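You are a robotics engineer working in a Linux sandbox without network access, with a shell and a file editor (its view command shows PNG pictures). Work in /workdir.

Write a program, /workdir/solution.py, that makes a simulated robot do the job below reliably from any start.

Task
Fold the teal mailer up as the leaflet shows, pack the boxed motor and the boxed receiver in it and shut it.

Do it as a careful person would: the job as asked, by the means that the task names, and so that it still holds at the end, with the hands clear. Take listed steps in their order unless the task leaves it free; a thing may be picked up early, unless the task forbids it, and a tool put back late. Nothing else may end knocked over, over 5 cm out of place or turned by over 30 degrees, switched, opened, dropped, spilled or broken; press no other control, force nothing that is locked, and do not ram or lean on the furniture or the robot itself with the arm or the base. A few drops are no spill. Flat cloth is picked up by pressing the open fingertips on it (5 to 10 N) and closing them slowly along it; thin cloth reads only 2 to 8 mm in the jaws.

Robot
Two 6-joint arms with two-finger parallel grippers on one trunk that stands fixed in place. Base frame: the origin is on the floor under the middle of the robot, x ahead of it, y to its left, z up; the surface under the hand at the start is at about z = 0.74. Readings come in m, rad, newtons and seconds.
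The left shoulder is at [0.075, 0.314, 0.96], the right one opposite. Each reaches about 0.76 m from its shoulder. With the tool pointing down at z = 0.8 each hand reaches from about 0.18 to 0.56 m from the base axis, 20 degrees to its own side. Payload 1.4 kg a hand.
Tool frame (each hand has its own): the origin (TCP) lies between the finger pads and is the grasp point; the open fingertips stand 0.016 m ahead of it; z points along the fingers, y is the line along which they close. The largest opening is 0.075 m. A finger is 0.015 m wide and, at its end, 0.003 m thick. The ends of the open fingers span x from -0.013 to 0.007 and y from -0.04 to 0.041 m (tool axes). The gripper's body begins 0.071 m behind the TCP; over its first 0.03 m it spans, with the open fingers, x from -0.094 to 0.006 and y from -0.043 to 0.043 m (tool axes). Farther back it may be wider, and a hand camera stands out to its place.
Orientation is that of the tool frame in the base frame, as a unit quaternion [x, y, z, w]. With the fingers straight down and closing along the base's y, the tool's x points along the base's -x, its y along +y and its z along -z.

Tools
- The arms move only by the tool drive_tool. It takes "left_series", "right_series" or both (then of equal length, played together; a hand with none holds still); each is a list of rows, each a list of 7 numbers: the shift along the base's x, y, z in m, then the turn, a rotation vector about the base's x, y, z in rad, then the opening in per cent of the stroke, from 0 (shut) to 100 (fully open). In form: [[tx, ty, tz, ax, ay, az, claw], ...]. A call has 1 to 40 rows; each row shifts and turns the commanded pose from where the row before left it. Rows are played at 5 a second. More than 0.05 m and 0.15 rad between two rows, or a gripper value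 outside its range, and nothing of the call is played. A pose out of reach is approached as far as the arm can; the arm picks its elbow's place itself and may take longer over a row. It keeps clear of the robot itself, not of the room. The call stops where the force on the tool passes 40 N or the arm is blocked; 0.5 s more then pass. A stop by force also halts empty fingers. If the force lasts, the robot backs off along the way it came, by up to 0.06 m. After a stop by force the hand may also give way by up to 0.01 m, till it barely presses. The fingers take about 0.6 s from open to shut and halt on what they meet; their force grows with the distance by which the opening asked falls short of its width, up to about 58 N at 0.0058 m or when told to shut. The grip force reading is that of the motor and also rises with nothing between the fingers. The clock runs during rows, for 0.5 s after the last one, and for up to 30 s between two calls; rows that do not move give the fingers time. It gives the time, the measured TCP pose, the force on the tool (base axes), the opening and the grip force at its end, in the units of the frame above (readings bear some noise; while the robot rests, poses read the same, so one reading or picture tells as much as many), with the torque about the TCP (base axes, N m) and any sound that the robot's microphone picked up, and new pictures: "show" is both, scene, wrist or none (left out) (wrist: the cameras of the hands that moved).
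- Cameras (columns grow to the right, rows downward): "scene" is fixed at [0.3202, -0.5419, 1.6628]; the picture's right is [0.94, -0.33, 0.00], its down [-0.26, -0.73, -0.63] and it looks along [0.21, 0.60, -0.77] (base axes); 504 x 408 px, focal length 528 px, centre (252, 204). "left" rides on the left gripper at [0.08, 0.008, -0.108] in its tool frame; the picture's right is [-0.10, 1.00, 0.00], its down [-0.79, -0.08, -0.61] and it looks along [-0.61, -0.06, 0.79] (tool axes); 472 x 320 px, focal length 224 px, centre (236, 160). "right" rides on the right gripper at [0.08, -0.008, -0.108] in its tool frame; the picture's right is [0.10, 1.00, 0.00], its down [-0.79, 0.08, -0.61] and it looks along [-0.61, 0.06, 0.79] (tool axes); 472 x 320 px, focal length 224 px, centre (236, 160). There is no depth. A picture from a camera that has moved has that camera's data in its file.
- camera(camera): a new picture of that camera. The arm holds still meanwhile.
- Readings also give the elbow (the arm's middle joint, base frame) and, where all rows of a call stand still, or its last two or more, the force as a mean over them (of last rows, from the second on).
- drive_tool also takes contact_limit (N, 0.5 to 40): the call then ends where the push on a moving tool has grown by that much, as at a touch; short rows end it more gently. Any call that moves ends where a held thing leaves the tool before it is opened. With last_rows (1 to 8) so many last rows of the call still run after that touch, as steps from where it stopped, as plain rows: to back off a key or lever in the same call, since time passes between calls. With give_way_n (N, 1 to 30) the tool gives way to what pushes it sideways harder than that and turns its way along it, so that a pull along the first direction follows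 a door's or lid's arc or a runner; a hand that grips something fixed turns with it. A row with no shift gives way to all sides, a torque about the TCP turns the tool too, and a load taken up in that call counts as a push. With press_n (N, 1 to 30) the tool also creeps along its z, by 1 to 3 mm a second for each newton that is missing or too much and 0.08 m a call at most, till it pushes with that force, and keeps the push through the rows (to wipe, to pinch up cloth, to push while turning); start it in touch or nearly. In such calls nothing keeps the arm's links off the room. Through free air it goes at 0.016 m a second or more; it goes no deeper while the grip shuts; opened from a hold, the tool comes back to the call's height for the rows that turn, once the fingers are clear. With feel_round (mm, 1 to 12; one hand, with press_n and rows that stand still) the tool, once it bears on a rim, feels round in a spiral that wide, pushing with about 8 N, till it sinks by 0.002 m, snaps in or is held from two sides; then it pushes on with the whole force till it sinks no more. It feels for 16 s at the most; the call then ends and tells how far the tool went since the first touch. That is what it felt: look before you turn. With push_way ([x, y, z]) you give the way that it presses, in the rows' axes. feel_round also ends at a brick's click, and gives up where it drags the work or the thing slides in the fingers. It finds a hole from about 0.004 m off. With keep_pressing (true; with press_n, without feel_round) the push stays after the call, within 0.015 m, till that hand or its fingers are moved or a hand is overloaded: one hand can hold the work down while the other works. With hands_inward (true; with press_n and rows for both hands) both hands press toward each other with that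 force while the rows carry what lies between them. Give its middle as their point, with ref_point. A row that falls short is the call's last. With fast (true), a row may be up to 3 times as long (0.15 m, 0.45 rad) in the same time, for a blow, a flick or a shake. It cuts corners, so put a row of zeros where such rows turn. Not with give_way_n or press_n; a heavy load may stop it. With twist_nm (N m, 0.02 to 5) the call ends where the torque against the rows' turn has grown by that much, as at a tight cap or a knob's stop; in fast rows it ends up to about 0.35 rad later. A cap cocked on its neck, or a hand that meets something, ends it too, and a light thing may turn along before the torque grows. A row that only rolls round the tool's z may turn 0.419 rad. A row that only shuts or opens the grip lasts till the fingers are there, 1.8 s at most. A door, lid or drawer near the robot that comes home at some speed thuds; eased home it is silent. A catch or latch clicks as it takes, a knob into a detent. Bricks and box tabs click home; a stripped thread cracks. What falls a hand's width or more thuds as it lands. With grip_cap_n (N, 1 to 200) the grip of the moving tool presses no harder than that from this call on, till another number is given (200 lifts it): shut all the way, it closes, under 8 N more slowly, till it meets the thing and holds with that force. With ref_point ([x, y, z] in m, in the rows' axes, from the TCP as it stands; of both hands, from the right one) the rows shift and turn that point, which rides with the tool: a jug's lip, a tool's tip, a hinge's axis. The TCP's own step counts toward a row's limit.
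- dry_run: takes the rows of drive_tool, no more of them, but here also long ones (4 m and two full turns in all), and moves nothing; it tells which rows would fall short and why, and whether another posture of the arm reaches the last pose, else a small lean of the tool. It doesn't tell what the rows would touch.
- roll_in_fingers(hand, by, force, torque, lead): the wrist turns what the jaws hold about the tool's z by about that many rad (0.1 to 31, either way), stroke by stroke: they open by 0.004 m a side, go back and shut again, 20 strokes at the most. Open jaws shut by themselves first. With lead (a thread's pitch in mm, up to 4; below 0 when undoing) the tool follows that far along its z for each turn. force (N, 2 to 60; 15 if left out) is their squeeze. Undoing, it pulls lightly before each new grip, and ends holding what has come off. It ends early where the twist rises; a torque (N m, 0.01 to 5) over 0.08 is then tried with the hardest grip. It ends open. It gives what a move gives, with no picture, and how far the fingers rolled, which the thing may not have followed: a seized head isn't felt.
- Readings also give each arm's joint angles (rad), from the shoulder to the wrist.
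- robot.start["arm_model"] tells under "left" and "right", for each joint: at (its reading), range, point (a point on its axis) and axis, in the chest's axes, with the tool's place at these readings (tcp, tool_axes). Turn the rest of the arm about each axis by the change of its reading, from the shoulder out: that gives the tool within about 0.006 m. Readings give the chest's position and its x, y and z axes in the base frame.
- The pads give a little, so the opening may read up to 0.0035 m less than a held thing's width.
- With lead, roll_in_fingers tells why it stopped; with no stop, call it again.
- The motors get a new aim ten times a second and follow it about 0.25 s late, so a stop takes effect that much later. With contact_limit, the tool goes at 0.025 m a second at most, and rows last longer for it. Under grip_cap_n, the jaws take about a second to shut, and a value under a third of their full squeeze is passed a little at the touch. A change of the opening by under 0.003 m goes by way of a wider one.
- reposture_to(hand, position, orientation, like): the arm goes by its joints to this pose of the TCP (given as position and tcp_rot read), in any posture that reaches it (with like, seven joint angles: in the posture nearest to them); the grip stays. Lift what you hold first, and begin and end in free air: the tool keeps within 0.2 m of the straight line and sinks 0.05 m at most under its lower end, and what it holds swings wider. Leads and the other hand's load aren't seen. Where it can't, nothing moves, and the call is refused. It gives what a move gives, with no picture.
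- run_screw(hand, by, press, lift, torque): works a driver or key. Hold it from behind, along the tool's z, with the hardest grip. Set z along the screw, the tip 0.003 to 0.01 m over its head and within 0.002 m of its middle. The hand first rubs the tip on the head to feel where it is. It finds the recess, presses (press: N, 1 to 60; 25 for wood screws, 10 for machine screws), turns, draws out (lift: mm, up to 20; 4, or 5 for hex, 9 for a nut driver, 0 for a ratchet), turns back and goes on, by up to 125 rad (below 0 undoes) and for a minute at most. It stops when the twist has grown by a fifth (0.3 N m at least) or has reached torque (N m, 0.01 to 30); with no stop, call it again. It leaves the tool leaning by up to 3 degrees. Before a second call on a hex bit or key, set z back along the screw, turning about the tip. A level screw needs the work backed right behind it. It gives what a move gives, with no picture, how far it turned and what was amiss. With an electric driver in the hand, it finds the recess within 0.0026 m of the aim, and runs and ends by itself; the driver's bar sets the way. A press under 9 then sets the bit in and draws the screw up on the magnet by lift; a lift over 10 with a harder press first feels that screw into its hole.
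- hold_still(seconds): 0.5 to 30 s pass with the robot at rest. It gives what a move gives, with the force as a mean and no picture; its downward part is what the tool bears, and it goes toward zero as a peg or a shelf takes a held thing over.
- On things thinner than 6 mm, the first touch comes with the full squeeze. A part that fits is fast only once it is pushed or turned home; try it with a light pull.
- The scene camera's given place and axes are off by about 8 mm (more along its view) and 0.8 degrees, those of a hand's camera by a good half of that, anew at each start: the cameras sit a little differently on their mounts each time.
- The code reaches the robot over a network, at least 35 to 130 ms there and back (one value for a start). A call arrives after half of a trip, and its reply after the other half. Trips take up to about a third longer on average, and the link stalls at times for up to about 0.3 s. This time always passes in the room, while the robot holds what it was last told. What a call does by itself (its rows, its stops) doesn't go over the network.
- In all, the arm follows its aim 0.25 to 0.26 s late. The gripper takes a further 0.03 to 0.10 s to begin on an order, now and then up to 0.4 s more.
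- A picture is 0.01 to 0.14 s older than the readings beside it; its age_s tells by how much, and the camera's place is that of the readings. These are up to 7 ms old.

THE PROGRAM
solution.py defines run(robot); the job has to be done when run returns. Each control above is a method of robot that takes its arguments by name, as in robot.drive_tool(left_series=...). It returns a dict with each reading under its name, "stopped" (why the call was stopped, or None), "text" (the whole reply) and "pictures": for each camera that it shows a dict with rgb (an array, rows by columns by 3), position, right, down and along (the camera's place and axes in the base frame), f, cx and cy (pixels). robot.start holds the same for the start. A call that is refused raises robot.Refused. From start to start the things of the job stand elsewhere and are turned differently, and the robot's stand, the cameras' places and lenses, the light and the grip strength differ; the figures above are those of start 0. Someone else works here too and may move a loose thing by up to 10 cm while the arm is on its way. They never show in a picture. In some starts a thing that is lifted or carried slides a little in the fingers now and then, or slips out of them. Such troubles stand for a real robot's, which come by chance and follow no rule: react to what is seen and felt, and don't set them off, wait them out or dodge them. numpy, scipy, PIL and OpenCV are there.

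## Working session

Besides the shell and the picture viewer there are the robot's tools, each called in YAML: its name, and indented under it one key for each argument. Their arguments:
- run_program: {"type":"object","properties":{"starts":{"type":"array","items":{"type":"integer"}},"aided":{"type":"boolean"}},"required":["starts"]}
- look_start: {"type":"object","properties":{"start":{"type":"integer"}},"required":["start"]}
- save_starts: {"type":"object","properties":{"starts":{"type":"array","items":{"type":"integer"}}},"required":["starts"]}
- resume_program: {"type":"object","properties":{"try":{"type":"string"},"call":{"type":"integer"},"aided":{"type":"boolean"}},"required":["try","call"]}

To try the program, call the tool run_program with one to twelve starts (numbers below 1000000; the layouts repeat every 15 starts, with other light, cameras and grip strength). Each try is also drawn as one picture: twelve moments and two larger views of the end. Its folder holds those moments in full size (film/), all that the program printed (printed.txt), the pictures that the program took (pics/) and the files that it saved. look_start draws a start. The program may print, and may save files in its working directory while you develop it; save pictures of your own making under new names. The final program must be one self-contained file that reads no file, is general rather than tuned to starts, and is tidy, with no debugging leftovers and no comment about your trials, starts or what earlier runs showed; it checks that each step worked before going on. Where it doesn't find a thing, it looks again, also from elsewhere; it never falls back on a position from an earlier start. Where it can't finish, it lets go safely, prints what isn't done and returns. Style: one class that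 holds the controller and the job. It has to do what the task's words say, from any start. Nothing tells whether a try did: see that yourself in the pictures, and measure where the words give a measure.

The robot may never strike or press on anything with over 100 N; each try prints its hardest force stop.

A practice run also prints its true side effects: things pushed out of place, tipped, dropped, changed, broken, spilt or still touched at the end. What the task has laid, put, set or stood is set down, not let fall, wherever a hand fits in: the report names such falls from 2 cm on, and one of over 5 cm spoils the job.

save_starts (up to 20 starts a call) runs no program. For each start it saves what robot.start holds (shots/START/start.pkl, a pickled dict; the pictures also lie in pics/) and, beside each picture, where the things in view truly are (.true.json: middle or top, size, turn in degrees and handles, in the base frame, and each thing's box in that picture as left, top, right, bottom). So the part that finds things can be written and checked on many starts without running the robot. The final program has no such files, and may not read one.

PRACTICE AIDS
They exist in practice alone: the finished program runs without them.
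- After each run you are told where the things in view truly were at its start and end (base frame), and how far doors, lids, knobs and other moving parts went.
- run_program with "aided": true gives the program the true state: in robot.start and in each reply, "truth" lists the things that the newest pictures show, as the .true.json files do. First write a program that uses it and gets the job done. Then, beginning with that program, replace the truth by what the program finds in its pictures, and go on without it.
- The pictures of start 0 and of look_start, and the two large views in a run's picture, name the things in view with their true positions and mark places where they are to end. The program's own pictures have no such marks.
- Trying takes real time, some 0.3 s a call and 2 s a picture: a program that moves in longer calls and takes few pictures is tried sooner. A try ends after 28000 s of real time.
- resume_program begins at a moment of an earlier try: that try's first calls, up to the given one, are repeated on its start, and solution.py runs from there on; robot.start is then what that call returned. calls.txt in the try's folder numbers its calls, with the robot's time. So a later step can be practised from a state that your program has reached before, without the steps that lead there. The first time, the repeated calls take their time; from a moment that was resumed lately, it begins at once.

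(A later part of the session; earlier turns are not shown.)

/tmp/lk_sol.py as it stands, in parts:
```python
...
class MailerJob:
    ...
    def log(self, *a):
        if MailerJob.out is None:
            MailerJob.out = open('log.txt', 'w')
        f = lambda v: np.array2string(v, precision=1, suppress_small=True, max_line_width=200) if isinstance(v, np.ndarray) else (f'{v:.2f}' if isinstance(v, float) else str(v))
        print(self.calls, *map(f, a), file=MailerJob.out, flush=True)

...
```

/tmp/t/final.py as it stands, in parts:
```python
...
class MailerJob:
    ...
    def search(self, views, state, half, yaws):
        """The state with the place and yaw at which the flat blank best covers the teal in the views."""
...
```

```bash
cd /workdir; cat src/2_see.py | sed -n 150,369p; cat src/5_tools.py
```

```text
                if len(piece) > 2:
                    pixels = np.clip(self.project(view, piece), -3000, 3000).astype(np.int32)
                    cv2.fillConvexPoly(mask, cv2.convexHull(pixels), 1)
        return cv2.dilate(mask, np.ones((7, 7), np.uint8))

    @staticmethod
    def sample(image, pixels, outside=0):
        return map_coordinates(image, [pixels[..., 1], pixels[..., 0]], order=1, cval=outside)

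    def visible_edges(self, view, state, carrier=0):
        """The edge points that should show in a view as a step from teal to another colour."""
        frames, axes, pivots = self.panel_frames(state)
        eye = self.camera_of(view)[:3, 3]
        poses = frames[self.edge_owners]
        upper = np.einsum('ni,ni->n', eye - poses[:, :3, 3], poses[:, :3, 2]) > CARD / 2
        points = np.einsum('nij,nj->ni', poses[:, :3, :3], np.c_[self.edge_points, CARD * upper]) + poses[:, :3, 3]
        normals = np.einsum('nij,nj->ni', poses[:, :3, :3], self.edge_normals)
        pixels = self.project(view, points)
        keep = np.flatnonzero((self.sample(view.hidden, pixels, 1) == 0) & self.rides_on[self.edge_owners, carrier])
        points, normals, pixels, faces = points[keep], normals[keep], pixels[keep], poses[keep, :3, 2]
        along = self.project(view, points + cross(faces, normals)) - pixels
        across = along[:, ::-1] * (1, -1) / np.maximum(np.linalg.norm(along, axis=1), 1e-6)[:, None]
        zoom = np.einsum('ni,ni->n', self.project(view, points + normals) - pixels, across)
        across *= np.sign(zoom)[:, None]
        back = points + faces * np.where(upper[keep], -CARD, CARD)[:, None]
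        rim = np.einsum('ni,ni->n', self.project(view, back) - pixels, across)
        distance = np.linalg.norm(points - eye, axis=1)
        camera = self.camera_of(view)
        outward = across @ camera[:3, :2].T * (distance / view.focal)[:, None]
        inside, outside = np.split(self.depths(frames, eye, np.vstack(
            [points - 1.5 * outward, points + (2 + np.maximum(rim, 0))[:, None] * outward])), 2, axis=1)
        owners = self.edge_owners[keep]
        own = inside[owners, np.arange(len(keep))]
        cut = self.edge_is_cut[keep]
        usable = (np.isfinite(own) & (inside.min(0) > own - 1 / distance) & (np.abs(zoom) > .1)
                  & np.where(cut, (rim > 1.2) & (outside.min(0) > 1) | np.isinf(outside.min(0)),
                             (rim < 0) & np.isinf(outside.min(0))))
        return SimpleNamespace(points=points[usable], pixels=pixels[usable], across=across[usable],
                               owners=owners[usable], axes=axes, pivots=pivots)

    def find_steps(self, view, edges, reach):
        """For each edge point, how far off the nearest clear step lies and how clear it is."""
        span = int(min(30, 2.5 * reach.max() + 2))
        offsets = np.arange(-span - 2, span + 2.1, .5)
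        line = edges.pixels[:, None] + edges.across[:, None] * offsets[:, None]
        teal, tint = self.sample(view.teal, line, np.nan), self.sample(view.tint, line)
        teal[self.sample(view.hidden, line) > 0] = np.nan
        step = np.nan_to_num(np.minimum(teal[:, :-8], teal[:, 1:-7] + .3) - np.minimum(teal[:, 6:-2], teal[:, 8:]))
        step *= np.clip((tint[:, 3:-5] - tint[:, 5:-3]) / (.25 * np.abs(tint[:, :-8]) + 3), 0, 2) / 4 + .5
        rows = np.arange(len(step))
        best = np.argmax(step * np.exp(-.5 * (offsets[4:-4] / (1.5 * reach[:, None] + 1.5)) ** 2), axis=1)
        window = np.minimum.accumulate(tint[rows[:, None], best[:, None] + np.arange(9)][:, 1:], axis=1)
        share = (window - window[:, -1:]) / (window[:, :1] - window[:, -1:] + 1e-3)
        return offsets[best] + .25 + share.sum(1) / 2, np.clip((step[rows, best] - .2) / .4, 0, 1)

    def edge_slopes(self, view, edges):
        """How each edge point moves across its edge with the state and with the camera."""
        camera = self.camera_of(view)
        local = carry(np.linalg.inv(camera), edges.points)
        pull = np.c_[edges.across, -np.einsum('ni,ni->n', edges.across, local[:, :2]) / local[:, 2]]
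        pull = pull * (view.focal / local[:, 2:]) @ camera[:3, :3].T
        swing = cross(edges.axes, edges.points[:, None] - edges.pivots)
        follows = self.rides_on[edges.owners] - self.fallen * np.eye(len(PANELS))[PANELS.index('back')]
        by_state = np.c_[pull[:, :2], np.einsum('nki,ni->nk', swing, pull) * follows]
        return by_state, -np.c_[pull, cross(edges.points - view.pivot, pull)]

    def fit(self, views, state, spread, widths=(12, 8, 5, 3, 2, 1.2, .8, .8)):
        """Fit the model's edges to the views. Gives the state, its spread and the share of edges found."""
        size = len(state)
        prior = np.diag(np.r_[np.zeros(size), np.concatenate([view.doubt ** 2 for view in views])])
        prior[:size, :size] = spread
        mean = np.r_[state, np.zeros(6 * len(views))]
        guess = np.r_[state, np.concatenate([view.twist for view in views])]
        for width in widths:
            matrix = np.linalg.inv(prior)
            vector = matrix @ (mean - guess)
            found, sought = np.zeros((2, len(PANELS)))
            for number, view in enumerate(views):
                edges = view.edges = self.visible_edges(view, guess[:size])
                if not len(edges.points):
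                    continue
                slopes = np.zeros((len(edges.points), len(guess)))
                slopes[:, :size], slopes[:, size + 6 * number:][:, :6] = self.edge_slopes(view, edges)
                reach = np.clip(np.sqrt(np.einsum('ni,ij,nj->n', slopes, prior, slopes)), .8, width)
                misses, clear = self.find_steps(view, edges, reach)
                weights = clear / (1 + (misses / reach) ** 2) ** 2 / (reach + .4) ** 2
                matrix += slopes.T @ (slopes * weights[:, None])
                vector += slopes.T @ (weights * misses)
                view.hits = (clear > .3) & (np.abs(misses) < 1.5)
                found += np.bincount(edges.owners, view.hits, len(PANELS))
                sought += np.bincount(edges.owners, minlength=len(PANELS))
            guess = guess + np.linalg.solve(matrix, vector)
            for view, twist in zip(views, guess[size:].reshape(-1, 6)):
                view.twist = twist
        return SimpleNamespace(state=guess[:size], spread=np.linalg.inv(matrix)[:size, :size], found=found,
                               sought=sought, share=found.sum() / max(sought.sum(), 30),
                               certainty=matrix[size:, size:], twists=[view.twist for view in views])

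    def silhouette(self, view, state):
        """The pixels of a view that the mailer covers in this state."""
        mask = np.zeros(view.teal.shape, np.uint8)
        to_camera = np.linalg.inv(self.camera_of(view))
        for pose, (*_, outline) in zip(self.panel_frames(state)[0], BLANK.values()):
            points = carry(pose, np.c_[outline, np.full(len(outline), CARD / 2)])
            points = points[carry(to_camera, points)[:, 2] > 10]
            if len(points) > 2:
                cv2.fillPoly(mask, [np.int32(np.clip(self.project(view, points), -3000, 3000) * 8)], 1, shift=3)
        return mask

    def from_above(self, view, image, middle, half, cell, height=CARD):
        """An image redrawn as a map of the table about `middle`, rows along x and columns along y."""
        ticks = np.arange(-half, half + 1, cell)
        grid = np.stack(np.meshgrid(middle[0] + ticks, middle[1] + ticks, [TABLE + height], indexing='ij'), -1)
        pixels = self.project(view, grid[:, :, 0]).astype(np.float32)
        return cv2.remap(image.astype(np.float32), pixels[..., 0], pixels[..., 1], cv2.INTER_LINEAR)

    def search(self, views, state, half, yaws):
        """The state with the place and yaw at which the flat blank best covers the teal in the views."""
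        cell, size = 4, 252
        evidence = sum(self.from_above(view, view.evidence, state, half + size, cell) for view in views)
        ticks = np.arange(-size, size + 1, cell)
        grid = np.stack(np.meshgrid(ticks, ticks, indexing='ij'), -1)
        best = (-np.inf, state)
        for yaw in state[2] + np.radians(yaws):
            shape = np.float32(self.panel_at(grid @ spin(Z * yaw)[:2, :2]) > 0)
            score = cv2.matchTemplate(evidence, shape, cv2.TM_CCORR)
            place = state[:2] + np.array(np.unravel_index(np.argmax(score), score.shape)) * cell - half
            best = max(best, (score.max(), np.r_[place, yaw, state[3:]]), key=lambda pair: pair[0])
        return best[1]

    def cover(self, views, state):
        """How well the mailer in this state covers the teal in the views, and nothing else."""
        return sum(cv2.sumElems(view.evidence * self.silhouette(view, state))[0] for view in views) / 80

    def support(self, views, state, carrier=0):
        """The same, together with how many edges of a panel and of those it carries show where they should."""
        total = self.cover(views, state)
        for view in views:
            edges = self.visible_edges(view, state, carrier)
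            if len(edges.points):
                misses, clear = self.find_steps(view, edges, np.full(len(edges.points), 2))
                total += np.sum(clear * np.exp(-(misses / 3) ** 2) - .3)
        return total

    def slide_onto_teal(self, views, state):
        """The state shifted and turned for as long as that covers more teal."""
        steps = [np.r_[step, np.zeros(len(state) - 3)] / np.r_[1, 1, 130, np.ones(len(state) - 3)]
                 for step in np.ndindex(3, 3, 3) for step in [np.subtract(step, 1)] if np.abs(step).sum() < 3]
        for size in (45, 45, 22, 22, 11, 11, 5, 5):
            state = max((state + size * step for step in steps), key=partial(self.cover, views))
        return state

    def locate(self, views, state, spread):
        """Fit the model; try other angles for creases in doubt, and other places if it fits badly."""
        def better(start, loosened=(), doubts=()):
            loose = (best.prior[1] if best else spread).copy()
            for index, doubt in zip(loosened, doubts):
                loose[index], loose[:, index], loose[index, index] = 0, 0, doubt ** 2
            fit = self.fit(views, start, loose)
            fit.score, fit.prior = self.support(views, fit.state), (start, loose)
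            fit = best if best and (best.score > fit.score - 2 or best.share > fit.share + .15) else fit
            for view, twist in zip(views, fit.twists):
                view.twist = twist
            return fit

        best = None
        best = better(state)
        for thorough in (False, True):
            if best.share < .62:
                place = self.slide_onto_teal(views, best.state)[:3]
                best = better(np.r_[place, best.prior[0][3:]], (0, 1, 2), (10, 10, .08))
            for carrier in range(1, len(PANELS)):
                index, missing = 2 + carrier, (best.sought - best.found)[self.rides_on[:, carrier]].sum()
                if spread[index, index] > .08 ** 2 or thorough and missing > .2 * best.sought.sum():
                    angles = state[index] + np.radians(np.r_[-150:-30:6, -30:30:3, 30:151:6])
                    curls = PANELS[carrier][0] in ('top', 'inner')
                    angles = angles[(angles > -.8) & (angles < (2.8 if curls else max(1.85, state[index] + .1)))]
                    trials = np.tile(best.state, (len(angles), 1))
                    trials[:, index] = angles
                    angle = max(trials, key=lambda trial: self.support(views, trial, carrier)
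                                - min(15 * abs(trial[index] - state[index]), 14))[index]
                    if abs(angle - best.state[index]) > .04:
                        start = np.r_[best.state[:3], best.prior[0][3:]]
                        start[index] = angle
                        best = better(start, [index], [.1])
            if best.share > .55:
                break
        return best

    def look(self, *sides, shift=4):
        """Update the model of the mailer, which may have slid by `shift` mm. Tells whether the cameras showed it."""
        since = self.calls  #D
        views = [self.take(side) for side in sides]
        spread = self.spread + np.diag(np.r_[shift, shift, shift / 150, [.01] * (len(PANELS) - 1)] ** 2)
        true = self.true_angles(since)  #D
        self.save_look(views, spread, true)  #D
        self.fallen = False
        fit = self.locate(views, self.state, spread)
        if fit.share < .75 and 30 < self.angle('back') < 70 and not self.locked:
            self.fallen = True
            other = self.locate(views, self.state, spread)
            self.log('fallen?', fit.score, fit.share, other.score, other.share)  #D
            self.fallen = other.score > fit.score and other.share > .55
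            fit = other if self.fallen else fit
        if self.closing() > 60:
            ajar = self.state.copy()
            ajar[[2 + PANELS.index('lid'), 2 + PANELS.index('tuck')]] = np.radians((40, 55))
            fit = max(fit, self.locate(views, ajar, spread), key=lambda each: each.score)
        self.report(views, fit, true)  #D
        if fit.share > .55:
            self.state, self.spread = fit.state, fit.spread
            for view, twist in zip(views, fit.twists):
                if view.side != SCENE:
                    self.arms[view.side].local = twist
        for arm in self.arms.values():
            arm.goal = self.true_pose(arm, arm.wanted)
        self.require(not self.fallen, 'the blank has tipped onto its back wall')
        self.require(fit.share > .25 or fit.sought.sum() < 100, 'the mailer is not as it should be')
        return fit.share > .55

    # ---- Handling card ----

    def lie(self, side, name, degrees=None):
        """Where a panel's flat coordinates lie for the right hand, at its own or another angle."""
        panel = name if name in BLANK else (name, side)
        state = self.state.copy()
        if degrees is not None:
            state[2 + PANELS.index(panel)] = np.radians(degrees)
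        mirror = np.diag([side, 1., 1, 1])
        return mirror @ np.linalg.inv(self.mailer()) @ self.panel_frames(state)[0][PANELS.index(panel)] @ mirror

    @staticmethod
    def ahead(axes, way, finger=None):
        """How far the end of the shut fingers, or of one finger, reaches along `way` from its middle."""
        return np.abs(way @ axes) @ (6, 2.5 if finger is None else 1.25, 0)

    def against(self, side, name, point, axes, push=(0, 0, 0), gap=0):
        """A waypoint with the shut fingertips behind a point of a panel and the fingers just touching
        its outer face or its edge; `push` is in the panel's axes."""
        panel = self.lie(side, name)
        local = FINGER_EDGES @ (panel[:3, :3].T @ axes).T + (*point, 0)
        behind = self.panel_at(local[:, :2]) == 1 + PANELS.index(name if name in BLANK else (name, RIGHT))
        return self.at(side, carry(panel, (*point, -gap - local[behind, 2].max())), axes, push=panel[:3, :3] @ push)

    def hold(self, side, place, axes, force=15):
        """Pin the card to the table with shut fingers."""
        x, y, z = place
        z += self.ahead(axes, Z)
        self.move({side: [self.at(side, (x, y, z) - axes[:, 2] * 45, axes), self.at(side, (x, y, z + 6), axes)]})
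        self.move({side: [self.at(side, (x, y, z), axes), self.at(side, (x, y, z), axes, push=-force * Z)]}, 4)

    def let_go(self, side, back=15):
        """Take the push off a hand and draw it back along its fingers."""
        self.move({side: [self.here(side), self.here(side, 6 * Z),
                          self.here(side, -back * self.arms[side].goal[:3, 2])]}, 12)

    def pry(self, side, name, edge, outward, axes, degrees, force, opening=60):
        """Lift a flat panel by the friction of one fingertip on its edge."""
        lower = axes[:, 1] * -np.sign(axes[2, 1]) * (opening / 2 + 1.25)
        offset = outward * self.ahead(axes, outward, 1) + Z * self.ahead(axes, Z, 1) - lower

        def go(pace, *steps):
            path = []
            for angle, gap, rise, inward, up in steps:
                panel = self.lie(side, name, angle)
                path.append(self.at(side, carry(panel, edge) + offset + gap * outward + rise * Z, axes, opening,
                                    panel[:3, :3] @ (up * Z - inward * outward)))
            self.move({side: path}, pace)

        go(35, (0, 12, 35, 0, 0), (0, 7, 6, 0, 0))
        self.look(side)
        go(4, (0, 7, 0, 0, 0), (0, 7, 0, 0, -4))
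        go(3, (0, 0, 0, 2.5, -4), (0, 0, 0, force + 2.5, -3.5))
        go(3, (0, 0, 0, force, -1), (0, 0, 0, force, 0),
           *[(angle, 0, 0, force, force * .4) for angle in np.linspace(0, degrees, 5)[1:]])
        self.log(self.peek(side))  #D
        go(6, (degrees * .6, 0, 0, force / 2, 0), (degrees / 2, 0, 0, 0, 0), (degrees / 2, 20, 0, 0, 0))

    def note(self, side, name, degrees, doubt=8):
        """Expect the crease of a panel on this side at an angle."""
        self.expect(name if name in BLANK else (name, side), degrees, doubt)

    def pinch(self, side, name, degrees, point, axes, opening=0, back=0, **options):
        """A waypoint with the fingers about a panel that stands at this angle; `axes` are given for the flat panel."""
        panel = self.lie(side, name, degrees)
        place = carry(panel, (*point, CARD / 2) - back * axes[:, 2])
        return self.at(side, place, panel[:3, :3] @ axes, opening, **options)

    def require_card(self, side, name):
        """Make sure that the shut fingers have card between them."""
        self.require(self.arms[side].width > .9, f'the fingers missed the {name}')

    def shifted(self, side, point, shift):
        """A waypoint shifted along the mailer's axes, without its push."""
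        shift = self.mailer()[:3, :3] @ (np.array(shift) * (side, 1, 1))
        return SimpleNamespace(pose=frame(place=shift) @ point.pose, opening=point.opening, push=np.zeros(3))
```

```bash
cd /workdir; cat > dev/bst.py <<'E'
import sys,glob,re,numpy as np
for d in sorted(sum((glob.glob(f'/workdir/runs/{g}*/log.txt') for g in sys.argv[1:]),[])):
    L=open(d).read().splitlines()
    w=[l for l in L if re.match(r'\d+ wing ',l)]
    if not w: continue
    m=re.search(r'\[(.*?)\] ([-\d.]+)',w[0]);c=np.array(eval(m[1])[:2])*1e3;a=np.radians(float(m[2]))
    out=[]
    for n in('motor','receiver'):
        b=[l for l in L if f'BOX {n}' in l and 'z [0.743' in l]
        t=[l for l in L if f'TRY put the {n}' in l]
        pk=[l for l in L if f'BOX {n}' in l and 'z [0.74,' in l]
        if not b: out.append(f'{n[0]} ----');continue
        v=[np.array(x.split(),float) for x in re.findall(r'\[([^\],]*?)\]',b[-1])[1:3]]
        p=v[0]-v[1]-c;x=p@(np.cos(a),np.sin(a));y=p@(-np.sin(a),np.cos(a))
        e=[np.array(x.split(),float) for x in re.findall(r'\[([^\],]*?)\]',pk[-1])[1:3]]
        out.append(f"{n[0]} x{abs(x):3.0f} y{y:3.0f} est{72-float(t[-1].split()[-1]):3.0f} s{b[-1].split()[4]} yaw{re.findall(r'] (-?[0-9]+) err',b[-1])[0]:>4}")
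    print(d[14:-8].replace('_start','/').ljust(8),' | '.join(out))
E
python3 dev/bst.py 113 114 115 116 119 120 121
```

```text
113/48   m x 34 y -5 est 32 s0.99 yaw   1 | r x 41 y -9 est 36 s1.00 yaw  91
114/46   m x 33 y -3 est 31 s0.91 yaw  93 | r x 37 y -3 est 34 s1.00 yaw  90
114/47   m x 35 y -4 est 34 s1.00 yaw   1 | r x 39 y -7 est 34 s1.00 yaw  91
114/49   m x 37 y -3 est 35 s0.99 yaw   3 | r x 41 y -8 est 38 s1.00 yaw  92
114/53   m x 32 y -3 est 39 s0.96 yaw   1 | r x 36 y  4 est 35 s1.00 yaw  91
114/56   m x 34 y -2 est 32 s1.00 yaw   0 | r x 40 y -7 est 34 s0.99 yaw  90
114/58   m x 32 y -4 est 32 s0.92 yaw   3 | r x 41 y -6 est 38 s1.00 yaw  90
114/70   m x 36 y -5 est 34 s1.00 yaw   3 | r x 37 y -9 est 35 s0.98 yaw  94
114/74   m x 35 y -3 est 36 s1.00 yaw   2 | r x 40 y -4 est 37 s0.98 yaw  94
115/75   m x 34 y -4 est 33 s1.00 yaw   1 | r x 37 y -7 est 32 s1.00 yaw  90
115/77   m x 38 y -1 est 36 s1.00 yaw   1 | r x 37 y -4 est 35 s1.00 yaw  92
115/78   m x 35 y -1 est 34 s1.00 yaw  -1 | r x 38 y -6 est 34 s1.00 yaw  95
115/79   m x 38 y -1 est 37 s1.00 yaw   1 | r x 42 y -2 est 40 s1.00 yaw  89
115/80   m x 33 y -3 est 33 s1.00 yaw   1 | r ----
115/81   m x 39 y -2 est 35 s0.98 yaw   2 | r x 36 y -4 est 32 s0.97 yaw  92
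115/82   m x 36 y -3 est 34 s0.95 yaw   2 | r x 39 y-10 est 34 s1.00 yaw  91
115/84   m x 34 y -4 est 35 s1.00 yaw  -2 | r x 40 y -8 est 37 s0.92 yaw  89
115/87   m x 35 y -7 est 30 s0.94 yaw  90 | r x 30 y-14 est 38 s0.75 yaw  97
115/88   m x 35 y -4 est 33 s0.87 yaw   1 | r x 40 y -8 est 36 s1.00 yaw  91
116/100  m x 33 y -4 est 32 s1.00 yaw   2 | r x 40 y -4 est 33 s1.00 yaw  91
116/101  m x 34 y -3 est 32 s1.00 yaw   2 | r x 40 y -7 est 37 s1.00 yaw  92
116/103  m x 30 y -4 est 36 s0.89 yaw  -1 | r x 35 y -6 est 35 s1.00 yaw  90
116/104  m x 37 y -3 est 34 s1.00 yaw   1 | r x 39 y-11 est 35 s1.00 yaw  91
116/90   m x 36 y -8 est 35 s1.00 yaw   1 | r x 36 y-13 est 33 s0.96 yaw  89
116/91   m x 37 y -5 est 32 s0.93 yaw   4 | r x 36 y -8 est 33 s0.98 yaw  90
116/93   m x 36 y -3 est 34 s0.99 yaw   1 | r x 40 y -7 est 37 s0.99 yaw  91
116/95   m x 38 y -5 est 33 s0.99 yaw   2 | r x 38 y -7 est 35 s1.00 yaw  92
116/96   m x 34 y -3 est 31 s0.95 yaw   2 | r x 39 y -8 est 36 s0.96 yaw  91
116/98   m x 35 y -5 est 32 s0.94 yaw  90 | r x 38 y -3 est 35 s1.00 yaw  91
119/106  m x 39 y -4 est 36 s0.94 yaw   1 | r x 41 y -9 est 35 s0.99 yaw  91
119/108  m x 33 y -5 est 33 s1.00 yaw   0 | r x 39 y -6 est 35 s0.94 yaw  91
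119/110  m x 33 y -3 est 31 s1.00 yaw  -0 | r x 35 y -5 est 32 s0.97 yaw  91
119/113  m x 35 y -3 est 33 s0.94 yaw  -1 | r x 37 y -4 est 34 s1.00 yaw  90
119/115  m x 34 y -4 est 32 s1.00 yaw   2 | r x 35 y -9 est 33 s0.98 yaw  92
119/118  m x 34 y -4 est 32 s1.00 yaw  -1 | r x 37 y -9 est 34 s1.00 yaw  90
119/122  m x 35 y -4 est 33 s1.00 yaw   2 | r x 40 y -6 est 36 s1.00 yaw  94
119/131  m x 33 y -3 est 35 s1.00 yaw   2 | r x 39 y  1 est 35 s1.00 yaw  90
119/300  m x 35 y -2 est 34 s1.00 yaw   2 | r x 37 y -5 est 31 s0.92 yaw  95
119/304  m x 38 y  0 est 37 s1.00 yaw   2 | r x 41 y -5 est 38 s0.97 yaw  94
120/200  m x 35 y -5 est 33 s1.00 yaw  -1 | r x 37 y -7 est 33 s0.96 yaw  91
120/201  m x 34 y -1 est 31 s1.00 yaw   1 | r x 39 y -6 est 36 s0.97 yaw  90
120/202  m x 35 y -2 est 34 s0.99 yaw   0 | r x 40 y -4 est 33 s1.00 yaw  93
120/204  m x 34 y -5 est 32 s1.00 yaw   0 | r x 38 y-13 est 36 s1.00 yaw  91
120/207  m ---- | r x 39 y -7 est 32 s1.00 yaw  90
120/209  m x 37 y -0 est 32 s1.00 yaw   1 | r x 40 y -7 est 37 s1.00 yaw  92
121/132  m x 36 y -8 est 32 s1.00 yaw   1 | r x 35 y-11 est 34 s1.00 yaw  89
121/133  m x 38 y -3 est 36 s1.00 yaw   1 | r x 41 y-11 est 38 s1.00 yaw  89
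121/134  m x 37 y -1 est 36 s0.94 yaw   1 | r x 41 y-11 est 37 s1.00 yaw  91
121/135  m x 34 y -1 est 32 s1.00 yaw   1 | r x 37 y -6 est 33 s0.97 yaw  91
121/136  m x 36 y -4 est 30 s0.95 yaw   2 | r x 36 y -7 est 32 s1.00 yaw  91
121/137  m x 32 y -3 est 35 s1.00 yaw   2 | r x 37 y  0 est 37 s0.98 yaw  91
121/138  m x 34 y -4 est 32 s0.99 yaw   0 | r x 39 y -5 est 34 s1.00 yaw  92
121/139  m x 34 y -0 est 34 s1.00 yaw   1 | r x 42 y -2 est 42 s0.99 yaw  92
121/140  m x 36 y -3 est 34 s1.00 yaw  -1 | r x 38 y -7 est 35 s1.00 yaw  90
121/141  m x 35 y -3 est 31 s0.99 yaw   0 | r x 37 y -3 est 32 s0.94 yaw  93
```

```bash
cd /workdir; cat src/9_tail.py src/mk.py; ls src/x | tail -20; cat dev/chaos.py
```

```text
def run(robot):
    MailerJob(robot).run()
#!/usr/bin/env python3
"""mk.py final | mk.py [exp.py] [RUN mark]"""
import sys,glob,base64,zlib,os,pickle
os.chdir('/workdir/src');a=sys.argv[1:]
parts=sorted(glob.glob('[0-8]*_*.py'));body='\n'.join(open(p).read().strip('\n')+'\n' for p in parts)+'\n'
if a==['final']:
    s=''.join(l for l in (body+open('9_tail.py').read()).splitlines(True) if not l.rstrip().endswith('#D'))
else:
    s=body+open('dev.py').read()
    if a and a[0].endswith('.py'): s+='\n'+open('x/lib.py').read()+open('x/'+a.pop(0)).read()
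    else: s+='\ndef exp(job): job.run()\n'
    if a:
        d=glob.glob(f'/workdir/runs/{a[0]}*')[0];raw=open(f'{d}/mark_{a[1]}.pkl','rb').read()
        s+=f'''
def run(robot):
    import pickle,zlib,base64
    job=MailerJob.__new__(MailerJob);vars(job).update(pickle.loads(zlib.decompress(base64.b64decode({base64.b64encode(zlib.compress(raw))!r}))))
    job.robot,job.reading=robot,robot.start;job.build_blank();job.hand_corners=np.vstack(job.hand_shape(STROKE))
    for arm in job.arms.values(): arm.limits[2]=ELBOW_RANGE
    for arm in job.arms.values(): job.read_arm(arm)
    exp(job)
'''
        print('resume',d[9:],pickle.loads(raw)['calls'])
    else: s+='\ndef run(robot):\n    exp(MailerJob(robot))\n'
compile(s,'solution.py','exec')
open(os.environ.get('OUT','/workdir/solution.py'),'w').write(s)
a.py
abort.py
b.py
chaos.py
chaos_t.py
dragsim.py
dry.py
lib.py
restsim.py
slip.py
--
26:- With back wall ~43 the blank is BISTABLE: once tipped ~20 deg it falls onto its back wall (tip = back angle). Look only while pinned. Resume 065 ears(143) cached
27-- Run 067: tip-scoop works (mailer shifts ~7 mm, re-look). Regime A (walls ~50) FAILS: closing wedges walls out to 35 and roll springs open. Going for regime B: over-fold front wall to ~175 (rest ~85), single finger wraps strip over upright ear, no pre-fold.
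28-- Front wall is blocked at ~135-140 (ears bear on strips). Rest saturates at 0.6*max after 10 s hold (135 -> 80). Keep holder on during the fold.
29-- Run 071: single-finger wrap works to (88,87,80), ears lock the outer wall even with front wall 64; tab sticks on floor -> squeeze with jaws. marks 071 creased(111) ears(147) lifted(163)
--
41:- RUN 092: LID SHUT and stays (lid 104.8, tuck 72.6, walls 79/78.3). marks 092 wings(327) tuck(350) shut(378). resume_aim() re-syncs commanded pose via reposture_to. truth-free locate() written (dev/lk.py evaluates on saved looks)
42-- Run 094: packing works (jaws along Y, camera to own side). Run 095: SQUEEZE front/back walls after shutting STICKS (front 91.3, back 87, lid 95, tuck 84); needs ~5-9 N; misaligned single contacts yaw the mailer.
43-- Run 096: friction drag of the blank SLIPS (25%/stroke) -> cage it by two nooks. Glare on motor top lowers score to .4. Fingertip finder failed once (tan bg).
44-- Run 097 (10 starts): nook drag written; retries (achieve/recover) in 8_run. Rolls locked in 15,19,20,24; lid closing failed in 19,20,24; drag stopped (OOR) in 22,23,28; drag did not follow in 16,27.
--
47:- 098: resuming a long 097 try DIVERGES (open-loop replay); only cached start-11 marks (094) are usable
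48-- 094 wings mark: RIGHT still holds the front wall -> start with j.fold_tuck(LEFT); cache expires after some hours (12 min to rebuild)
49-- Run 100: closing: tuck needs >=80 at c~61; lid moment is only ~0.6 of the tuck's, so with tuck rest 50 the lid runs ahead. Fix: tuck rest ~62 (twist to 104 with lid back; wrist limit c+t<=~70). dev/off.py = offline job + probe()
50-- Run 101: tuck rest 60: early phase lid is STIFF, finger slides off the tuck tip (mu~.25), rear finger lands on top. => take the corner between both fingertips (tilt -3 at c~18, t 97) and steer. Also: vision kept a false lid=92 with share .81 after expect() -> verify from pessimistic state
#!/usr/bin/env python3
"chaos.py start:mode ... builds the injection test"
import sys,pickle,os
M={}
for a in sys.argv[1:]:
    s,m=a.split(':');r=pickle.load(open(f'/workdir/shots/{s}/start.pkl','rb'));M[m]=list(r['left_position'])+list(r['right_position'])
os.chdir('/workdir/src');open('x/chaos.py','w').write(f'MODES={M}\n'+open('x/chaos_t.py').read());os.system('./mk.py chaos.py')
```

```bash
cd /workdir; sed -n 95,254p src/1_arm.py
```

```text
        return (corners[:, 0] + np.maximum(corners[:, 2] - TRUNK_TOP, 0)).min() - TRUNK_FRONT

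    def joints_near(self, arm, pose, near, lead):
        """The readings for a pose that leave room for a lead; at the end of its reach the tool leans a little."""
        def miss(joints):
            return np.r_[twist_between(self.true_pose(arm, joints), pose) * np.repeat((1, 20), 3),
                         min(0, self.trunk_room(arm, joints + lead) - 2)]

        bounds = arm.limits.T + ((.045,), (-.045,)) - (np.minimum(lead, 0), np.maximum(lead, 0))
        with suppress(Failed):
            joints = self.joints_for(arm, pose, near)
            if (bounds[0] < joints).all() and (joints < bounds[1]).all() and self.trunk_room(arm, joints + lead) > 2:
                return joints
        fit = least_squares(miss, np.clip(near, *bounds), bounds=bounds, ftol=1e-5)
        self.leaned = max(getattr(self, 'leaned', 0), np.linalg.norm(fit.fun) / 20)  #D
        self.require(np.linalg.norm(fit.fun) < 6, f'the {arm.name} hand cannot reach its place')
        return fit.x

    def tip(self, side):
        """Where the fingertips are, in the mailer's frame as the right hand would have it."""
        arm = self.arms[side]
        place = self.true_pose(arm, arm.joints)[:3, 3]
        return carry(np.linalg.inv(self.mailer()), place) * (side, 1, 1)

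    # ---- Motion ----

    def at(self, side, place, axes, opening=0, push=(0, 0, 0), origin=None):
        """A waypoint from its right-handed description in the mailer's (or another) frame."""
        origin = self.mailer() if origin is None else origin
        mirror = np.diag([side, 1., 1])
        pose = origin @ frame(mirror @ axes @ np.diag([1., side, 1]), mirror @ place)
        return SimpleNamespace(pose=pose, opening=opening, push=origin[:3, :3] @ mirror @ push)

    def plan(self, arm, waypoints, pace):
        """Rows through the waypoints that allow for the joints' friction and for the push."""
        steps, last = [], SimpleNamespace(pose=arm.goal, opening=arm.opening, push=arm.force)
        for number, point in enumerate(waypoints):
            twist = twist_between(last.pose, point.pose)
            length = max(np.linalg.norm(twist[:3]) / pace, np.linalg.norm(twist[3:]) / min(.12, pace / 150),
                         np.linalg.norm(point.push - last.push) / 3, 1)
            shares = np.linspace(0, 1, int(np.ceil(length - .01)) + 1)[1:]
            if point is waypoints[-1] and np.linalg.norm(twist[:3]) / len(shares) > 8:
                shares = np.r_[shares[:-1], 1 - np.array([.4, .12, 0]) / len(shares)]
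            steps += [(number, nudge(last.pose, twist * share), point.opening,
                       last.push + (point.push - last.push) * share) for share in shares]
            last = point
        after = SimpleNamespace(**vars(arm))
        rows, after.bound_for = [], []
        for number, pose, opening, push in steps:
            if pose[2, 3] < TABLE - 12:
                raise Failed('a move would go through the table')
            joints = self.joints_near(arm, pose, after.wanted, self.levers(arm, after.wanted) @ push / STIFFNESS)
            after.way = np.clip(after.way + (joints - after.wanted) / .002, -1, 1)
            lead = FRICTION * after.way + self.levers(arm, joints) @ push / STIFFNESS
            aim = self.chain(arm, joints + lead)[0]
            after.rows = getattr(after, 'rows', [])[:len(rows)] + [(joints, joints + lead, opening)]  #D
            tcp = after.aim @ TCP
            twist = twist_between(tcp, aim @ TCP)
            parts = int(max(np.linalg.norm(twist[:3]) / 49, np.linalg.norm(twist[3:]) / .148)) + 1
            row = np.round(twist / ROW_UNITS / parts, 4)
            rows += [[*row, opening / STROKE * 100]] * parts
            after.bound_for += [number] * parts
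            after.aim = nudge(tcp, row * ROW_UNITS * parts) @ np.linalg.inv(TCP)
            after.wanted, after.goal, after.opening, after.force = joints, pose, opening, push
        return rows, after

    def move(self, paths, pace=35, **options):
        """Take one or both hands through waypoints at `pace` mm a row."""
        plans = {side: self.plan(self.arms[side], path, pace) for side, path in paths.items()}
        count = max(len(rows) for rows, _ in plans.values())
        series = {}
        for side, (rows, after) in plans.items():
            rows += [[0] * 6 + rows[-1][6:]] * (count - len(rows))
            series[after.name + '_series'] = np.array(rows, float).tolist()
            vars(self.arms[side]).update(vars(after))
        for first in range(0, count, 40):
            try:
                self.reading = self.robot.drive_tool(
                    **{name: rows[first:first + 40] for name, rows in series.items()}, **options)
            except self.robot.Refused as refusal:
                for side in paths:
                    self.resume_aim(side)
                raise Failed('the robot refused a move') from refusal
            self.calls += 1  #D
            for arm in self.arms.values():
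                self.read_arm(arm)
            self.trace(paths)  #D
            self.clicked |= 'click' in self.reading['text']
            stopped = self.reading['stopped'] or ''
            if stopped or 'approached as far' in self.reading['text']:
                holding = {side: [SimpleNamespace(pose=arm.goal, opening=arm.opening, push=arm.force)]
                           for side, arm in self.arms.items() if arm.force.any()}
                for side in HANDS if stopped else paths:
                    self.start_afresh(self.arms[side])
                row = re.search(r'row (\d+)', self.reading['text'])
                if 'left the tool' not in stopped or not row:
                    raise Failed('an arm was stopped on its way')
                # Card that slips between the fingers ends a call too; the rest of the way still holds.
                done = first + int(row[1])
                rest = {side: path[self.arms[side].bound_for[:done][-1]:] for side, path in paths.items()}
                return self.move({**holding, **rest}, pace)

    def travel(self, paths):
        """Take free hands through waypoints, or as near to them as they get."""
        try:
            if paths:
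                self.move(paths)
        except Failed:
            for side in paths:
                self.resume_aim(side)

    def steer(self, paths, pace, limit, most, enough=np.inf):
        """Take hands to one waypoint after another, making up by `most` mm for how far they missed the last.
        They try a waypoint again while they are not near enough to it."""
        def go(points):
            self.move({side: [SimpleNamespace(**{**vars(point), 'pose': frame(place=extra[side]) @ point.pose})]
                       for side, point in zip(paths, points)}, pace)
            lags = []
            for side, point in zip(paths, points):
                arm = self.arms[side]
                miss = (point.pose - self.true_pose(arm, arm.joints))[:3, 3]
                self.log('  steer', side, miss @ self.mailer()[:3, :3], extra[side] @ self.mailer()[:3, :3], self.peek(side) if self.angle('tuck') > 20 and side == RIGHT else '')  #D
                extra[side] = np.clip(extra[side] + .7 * miss, np.negative(most), most)
                lags.append(np.linalg.norm(miss))
            self.require(max(lags) < limit, 'a hand is held up')
            return max(lags)

        extra = {side: np.zeros(3) for side in paths}
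        for waypoints in zip(*paths.values()):
            for _ in range(3):
                if go(waypoints) < enough:
                    break

    def wait(self, seconds):
        self.robot.hold_still(seconds=seconds)
        self.calls += 1  #D

    def start_afresh(self, arm):
        """After a stop the robot aims at where the hand is."""
        arm.aim, arm.wanted, arm.goal = arm.read, arm.joints, self.true_pose(arm, arm.joints)
        arm.way, arm.force = np.zeros(6), np.zeros(3)

    def resume_aim(self, side):
        """Tell the robot outright to aim at where a free hand is."""
        arm = self.arms[side]
        tcp = arm.read @ TCP
        with suppress(self.robot.Refused):
            self.calls += 1  #D
            self.reading = self.robot.reposture_to(
                hand=arm.name, position=(tcp[:3, 3] / 1e3).tolist(), like=self.reading[arm.name + '_joint angles'],
                orientation=Rotation.from_matrix(tcp[:3, :3]).as_quat().tolist())
            self.start_afresh(arm)
            self.read_arm(arm)

    def here(self, side, shift=(0, 0, 0), opening=None):
        """The hand's present goal as a waypoint, shifted along the base's axes."""
        arm = self.arms[side]
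        return SimpleNamespace(pose=frame(place=shift) @ arm.goal, push=np.zeros(3),
                               opening=arm.opening if opening is None else opening)
```

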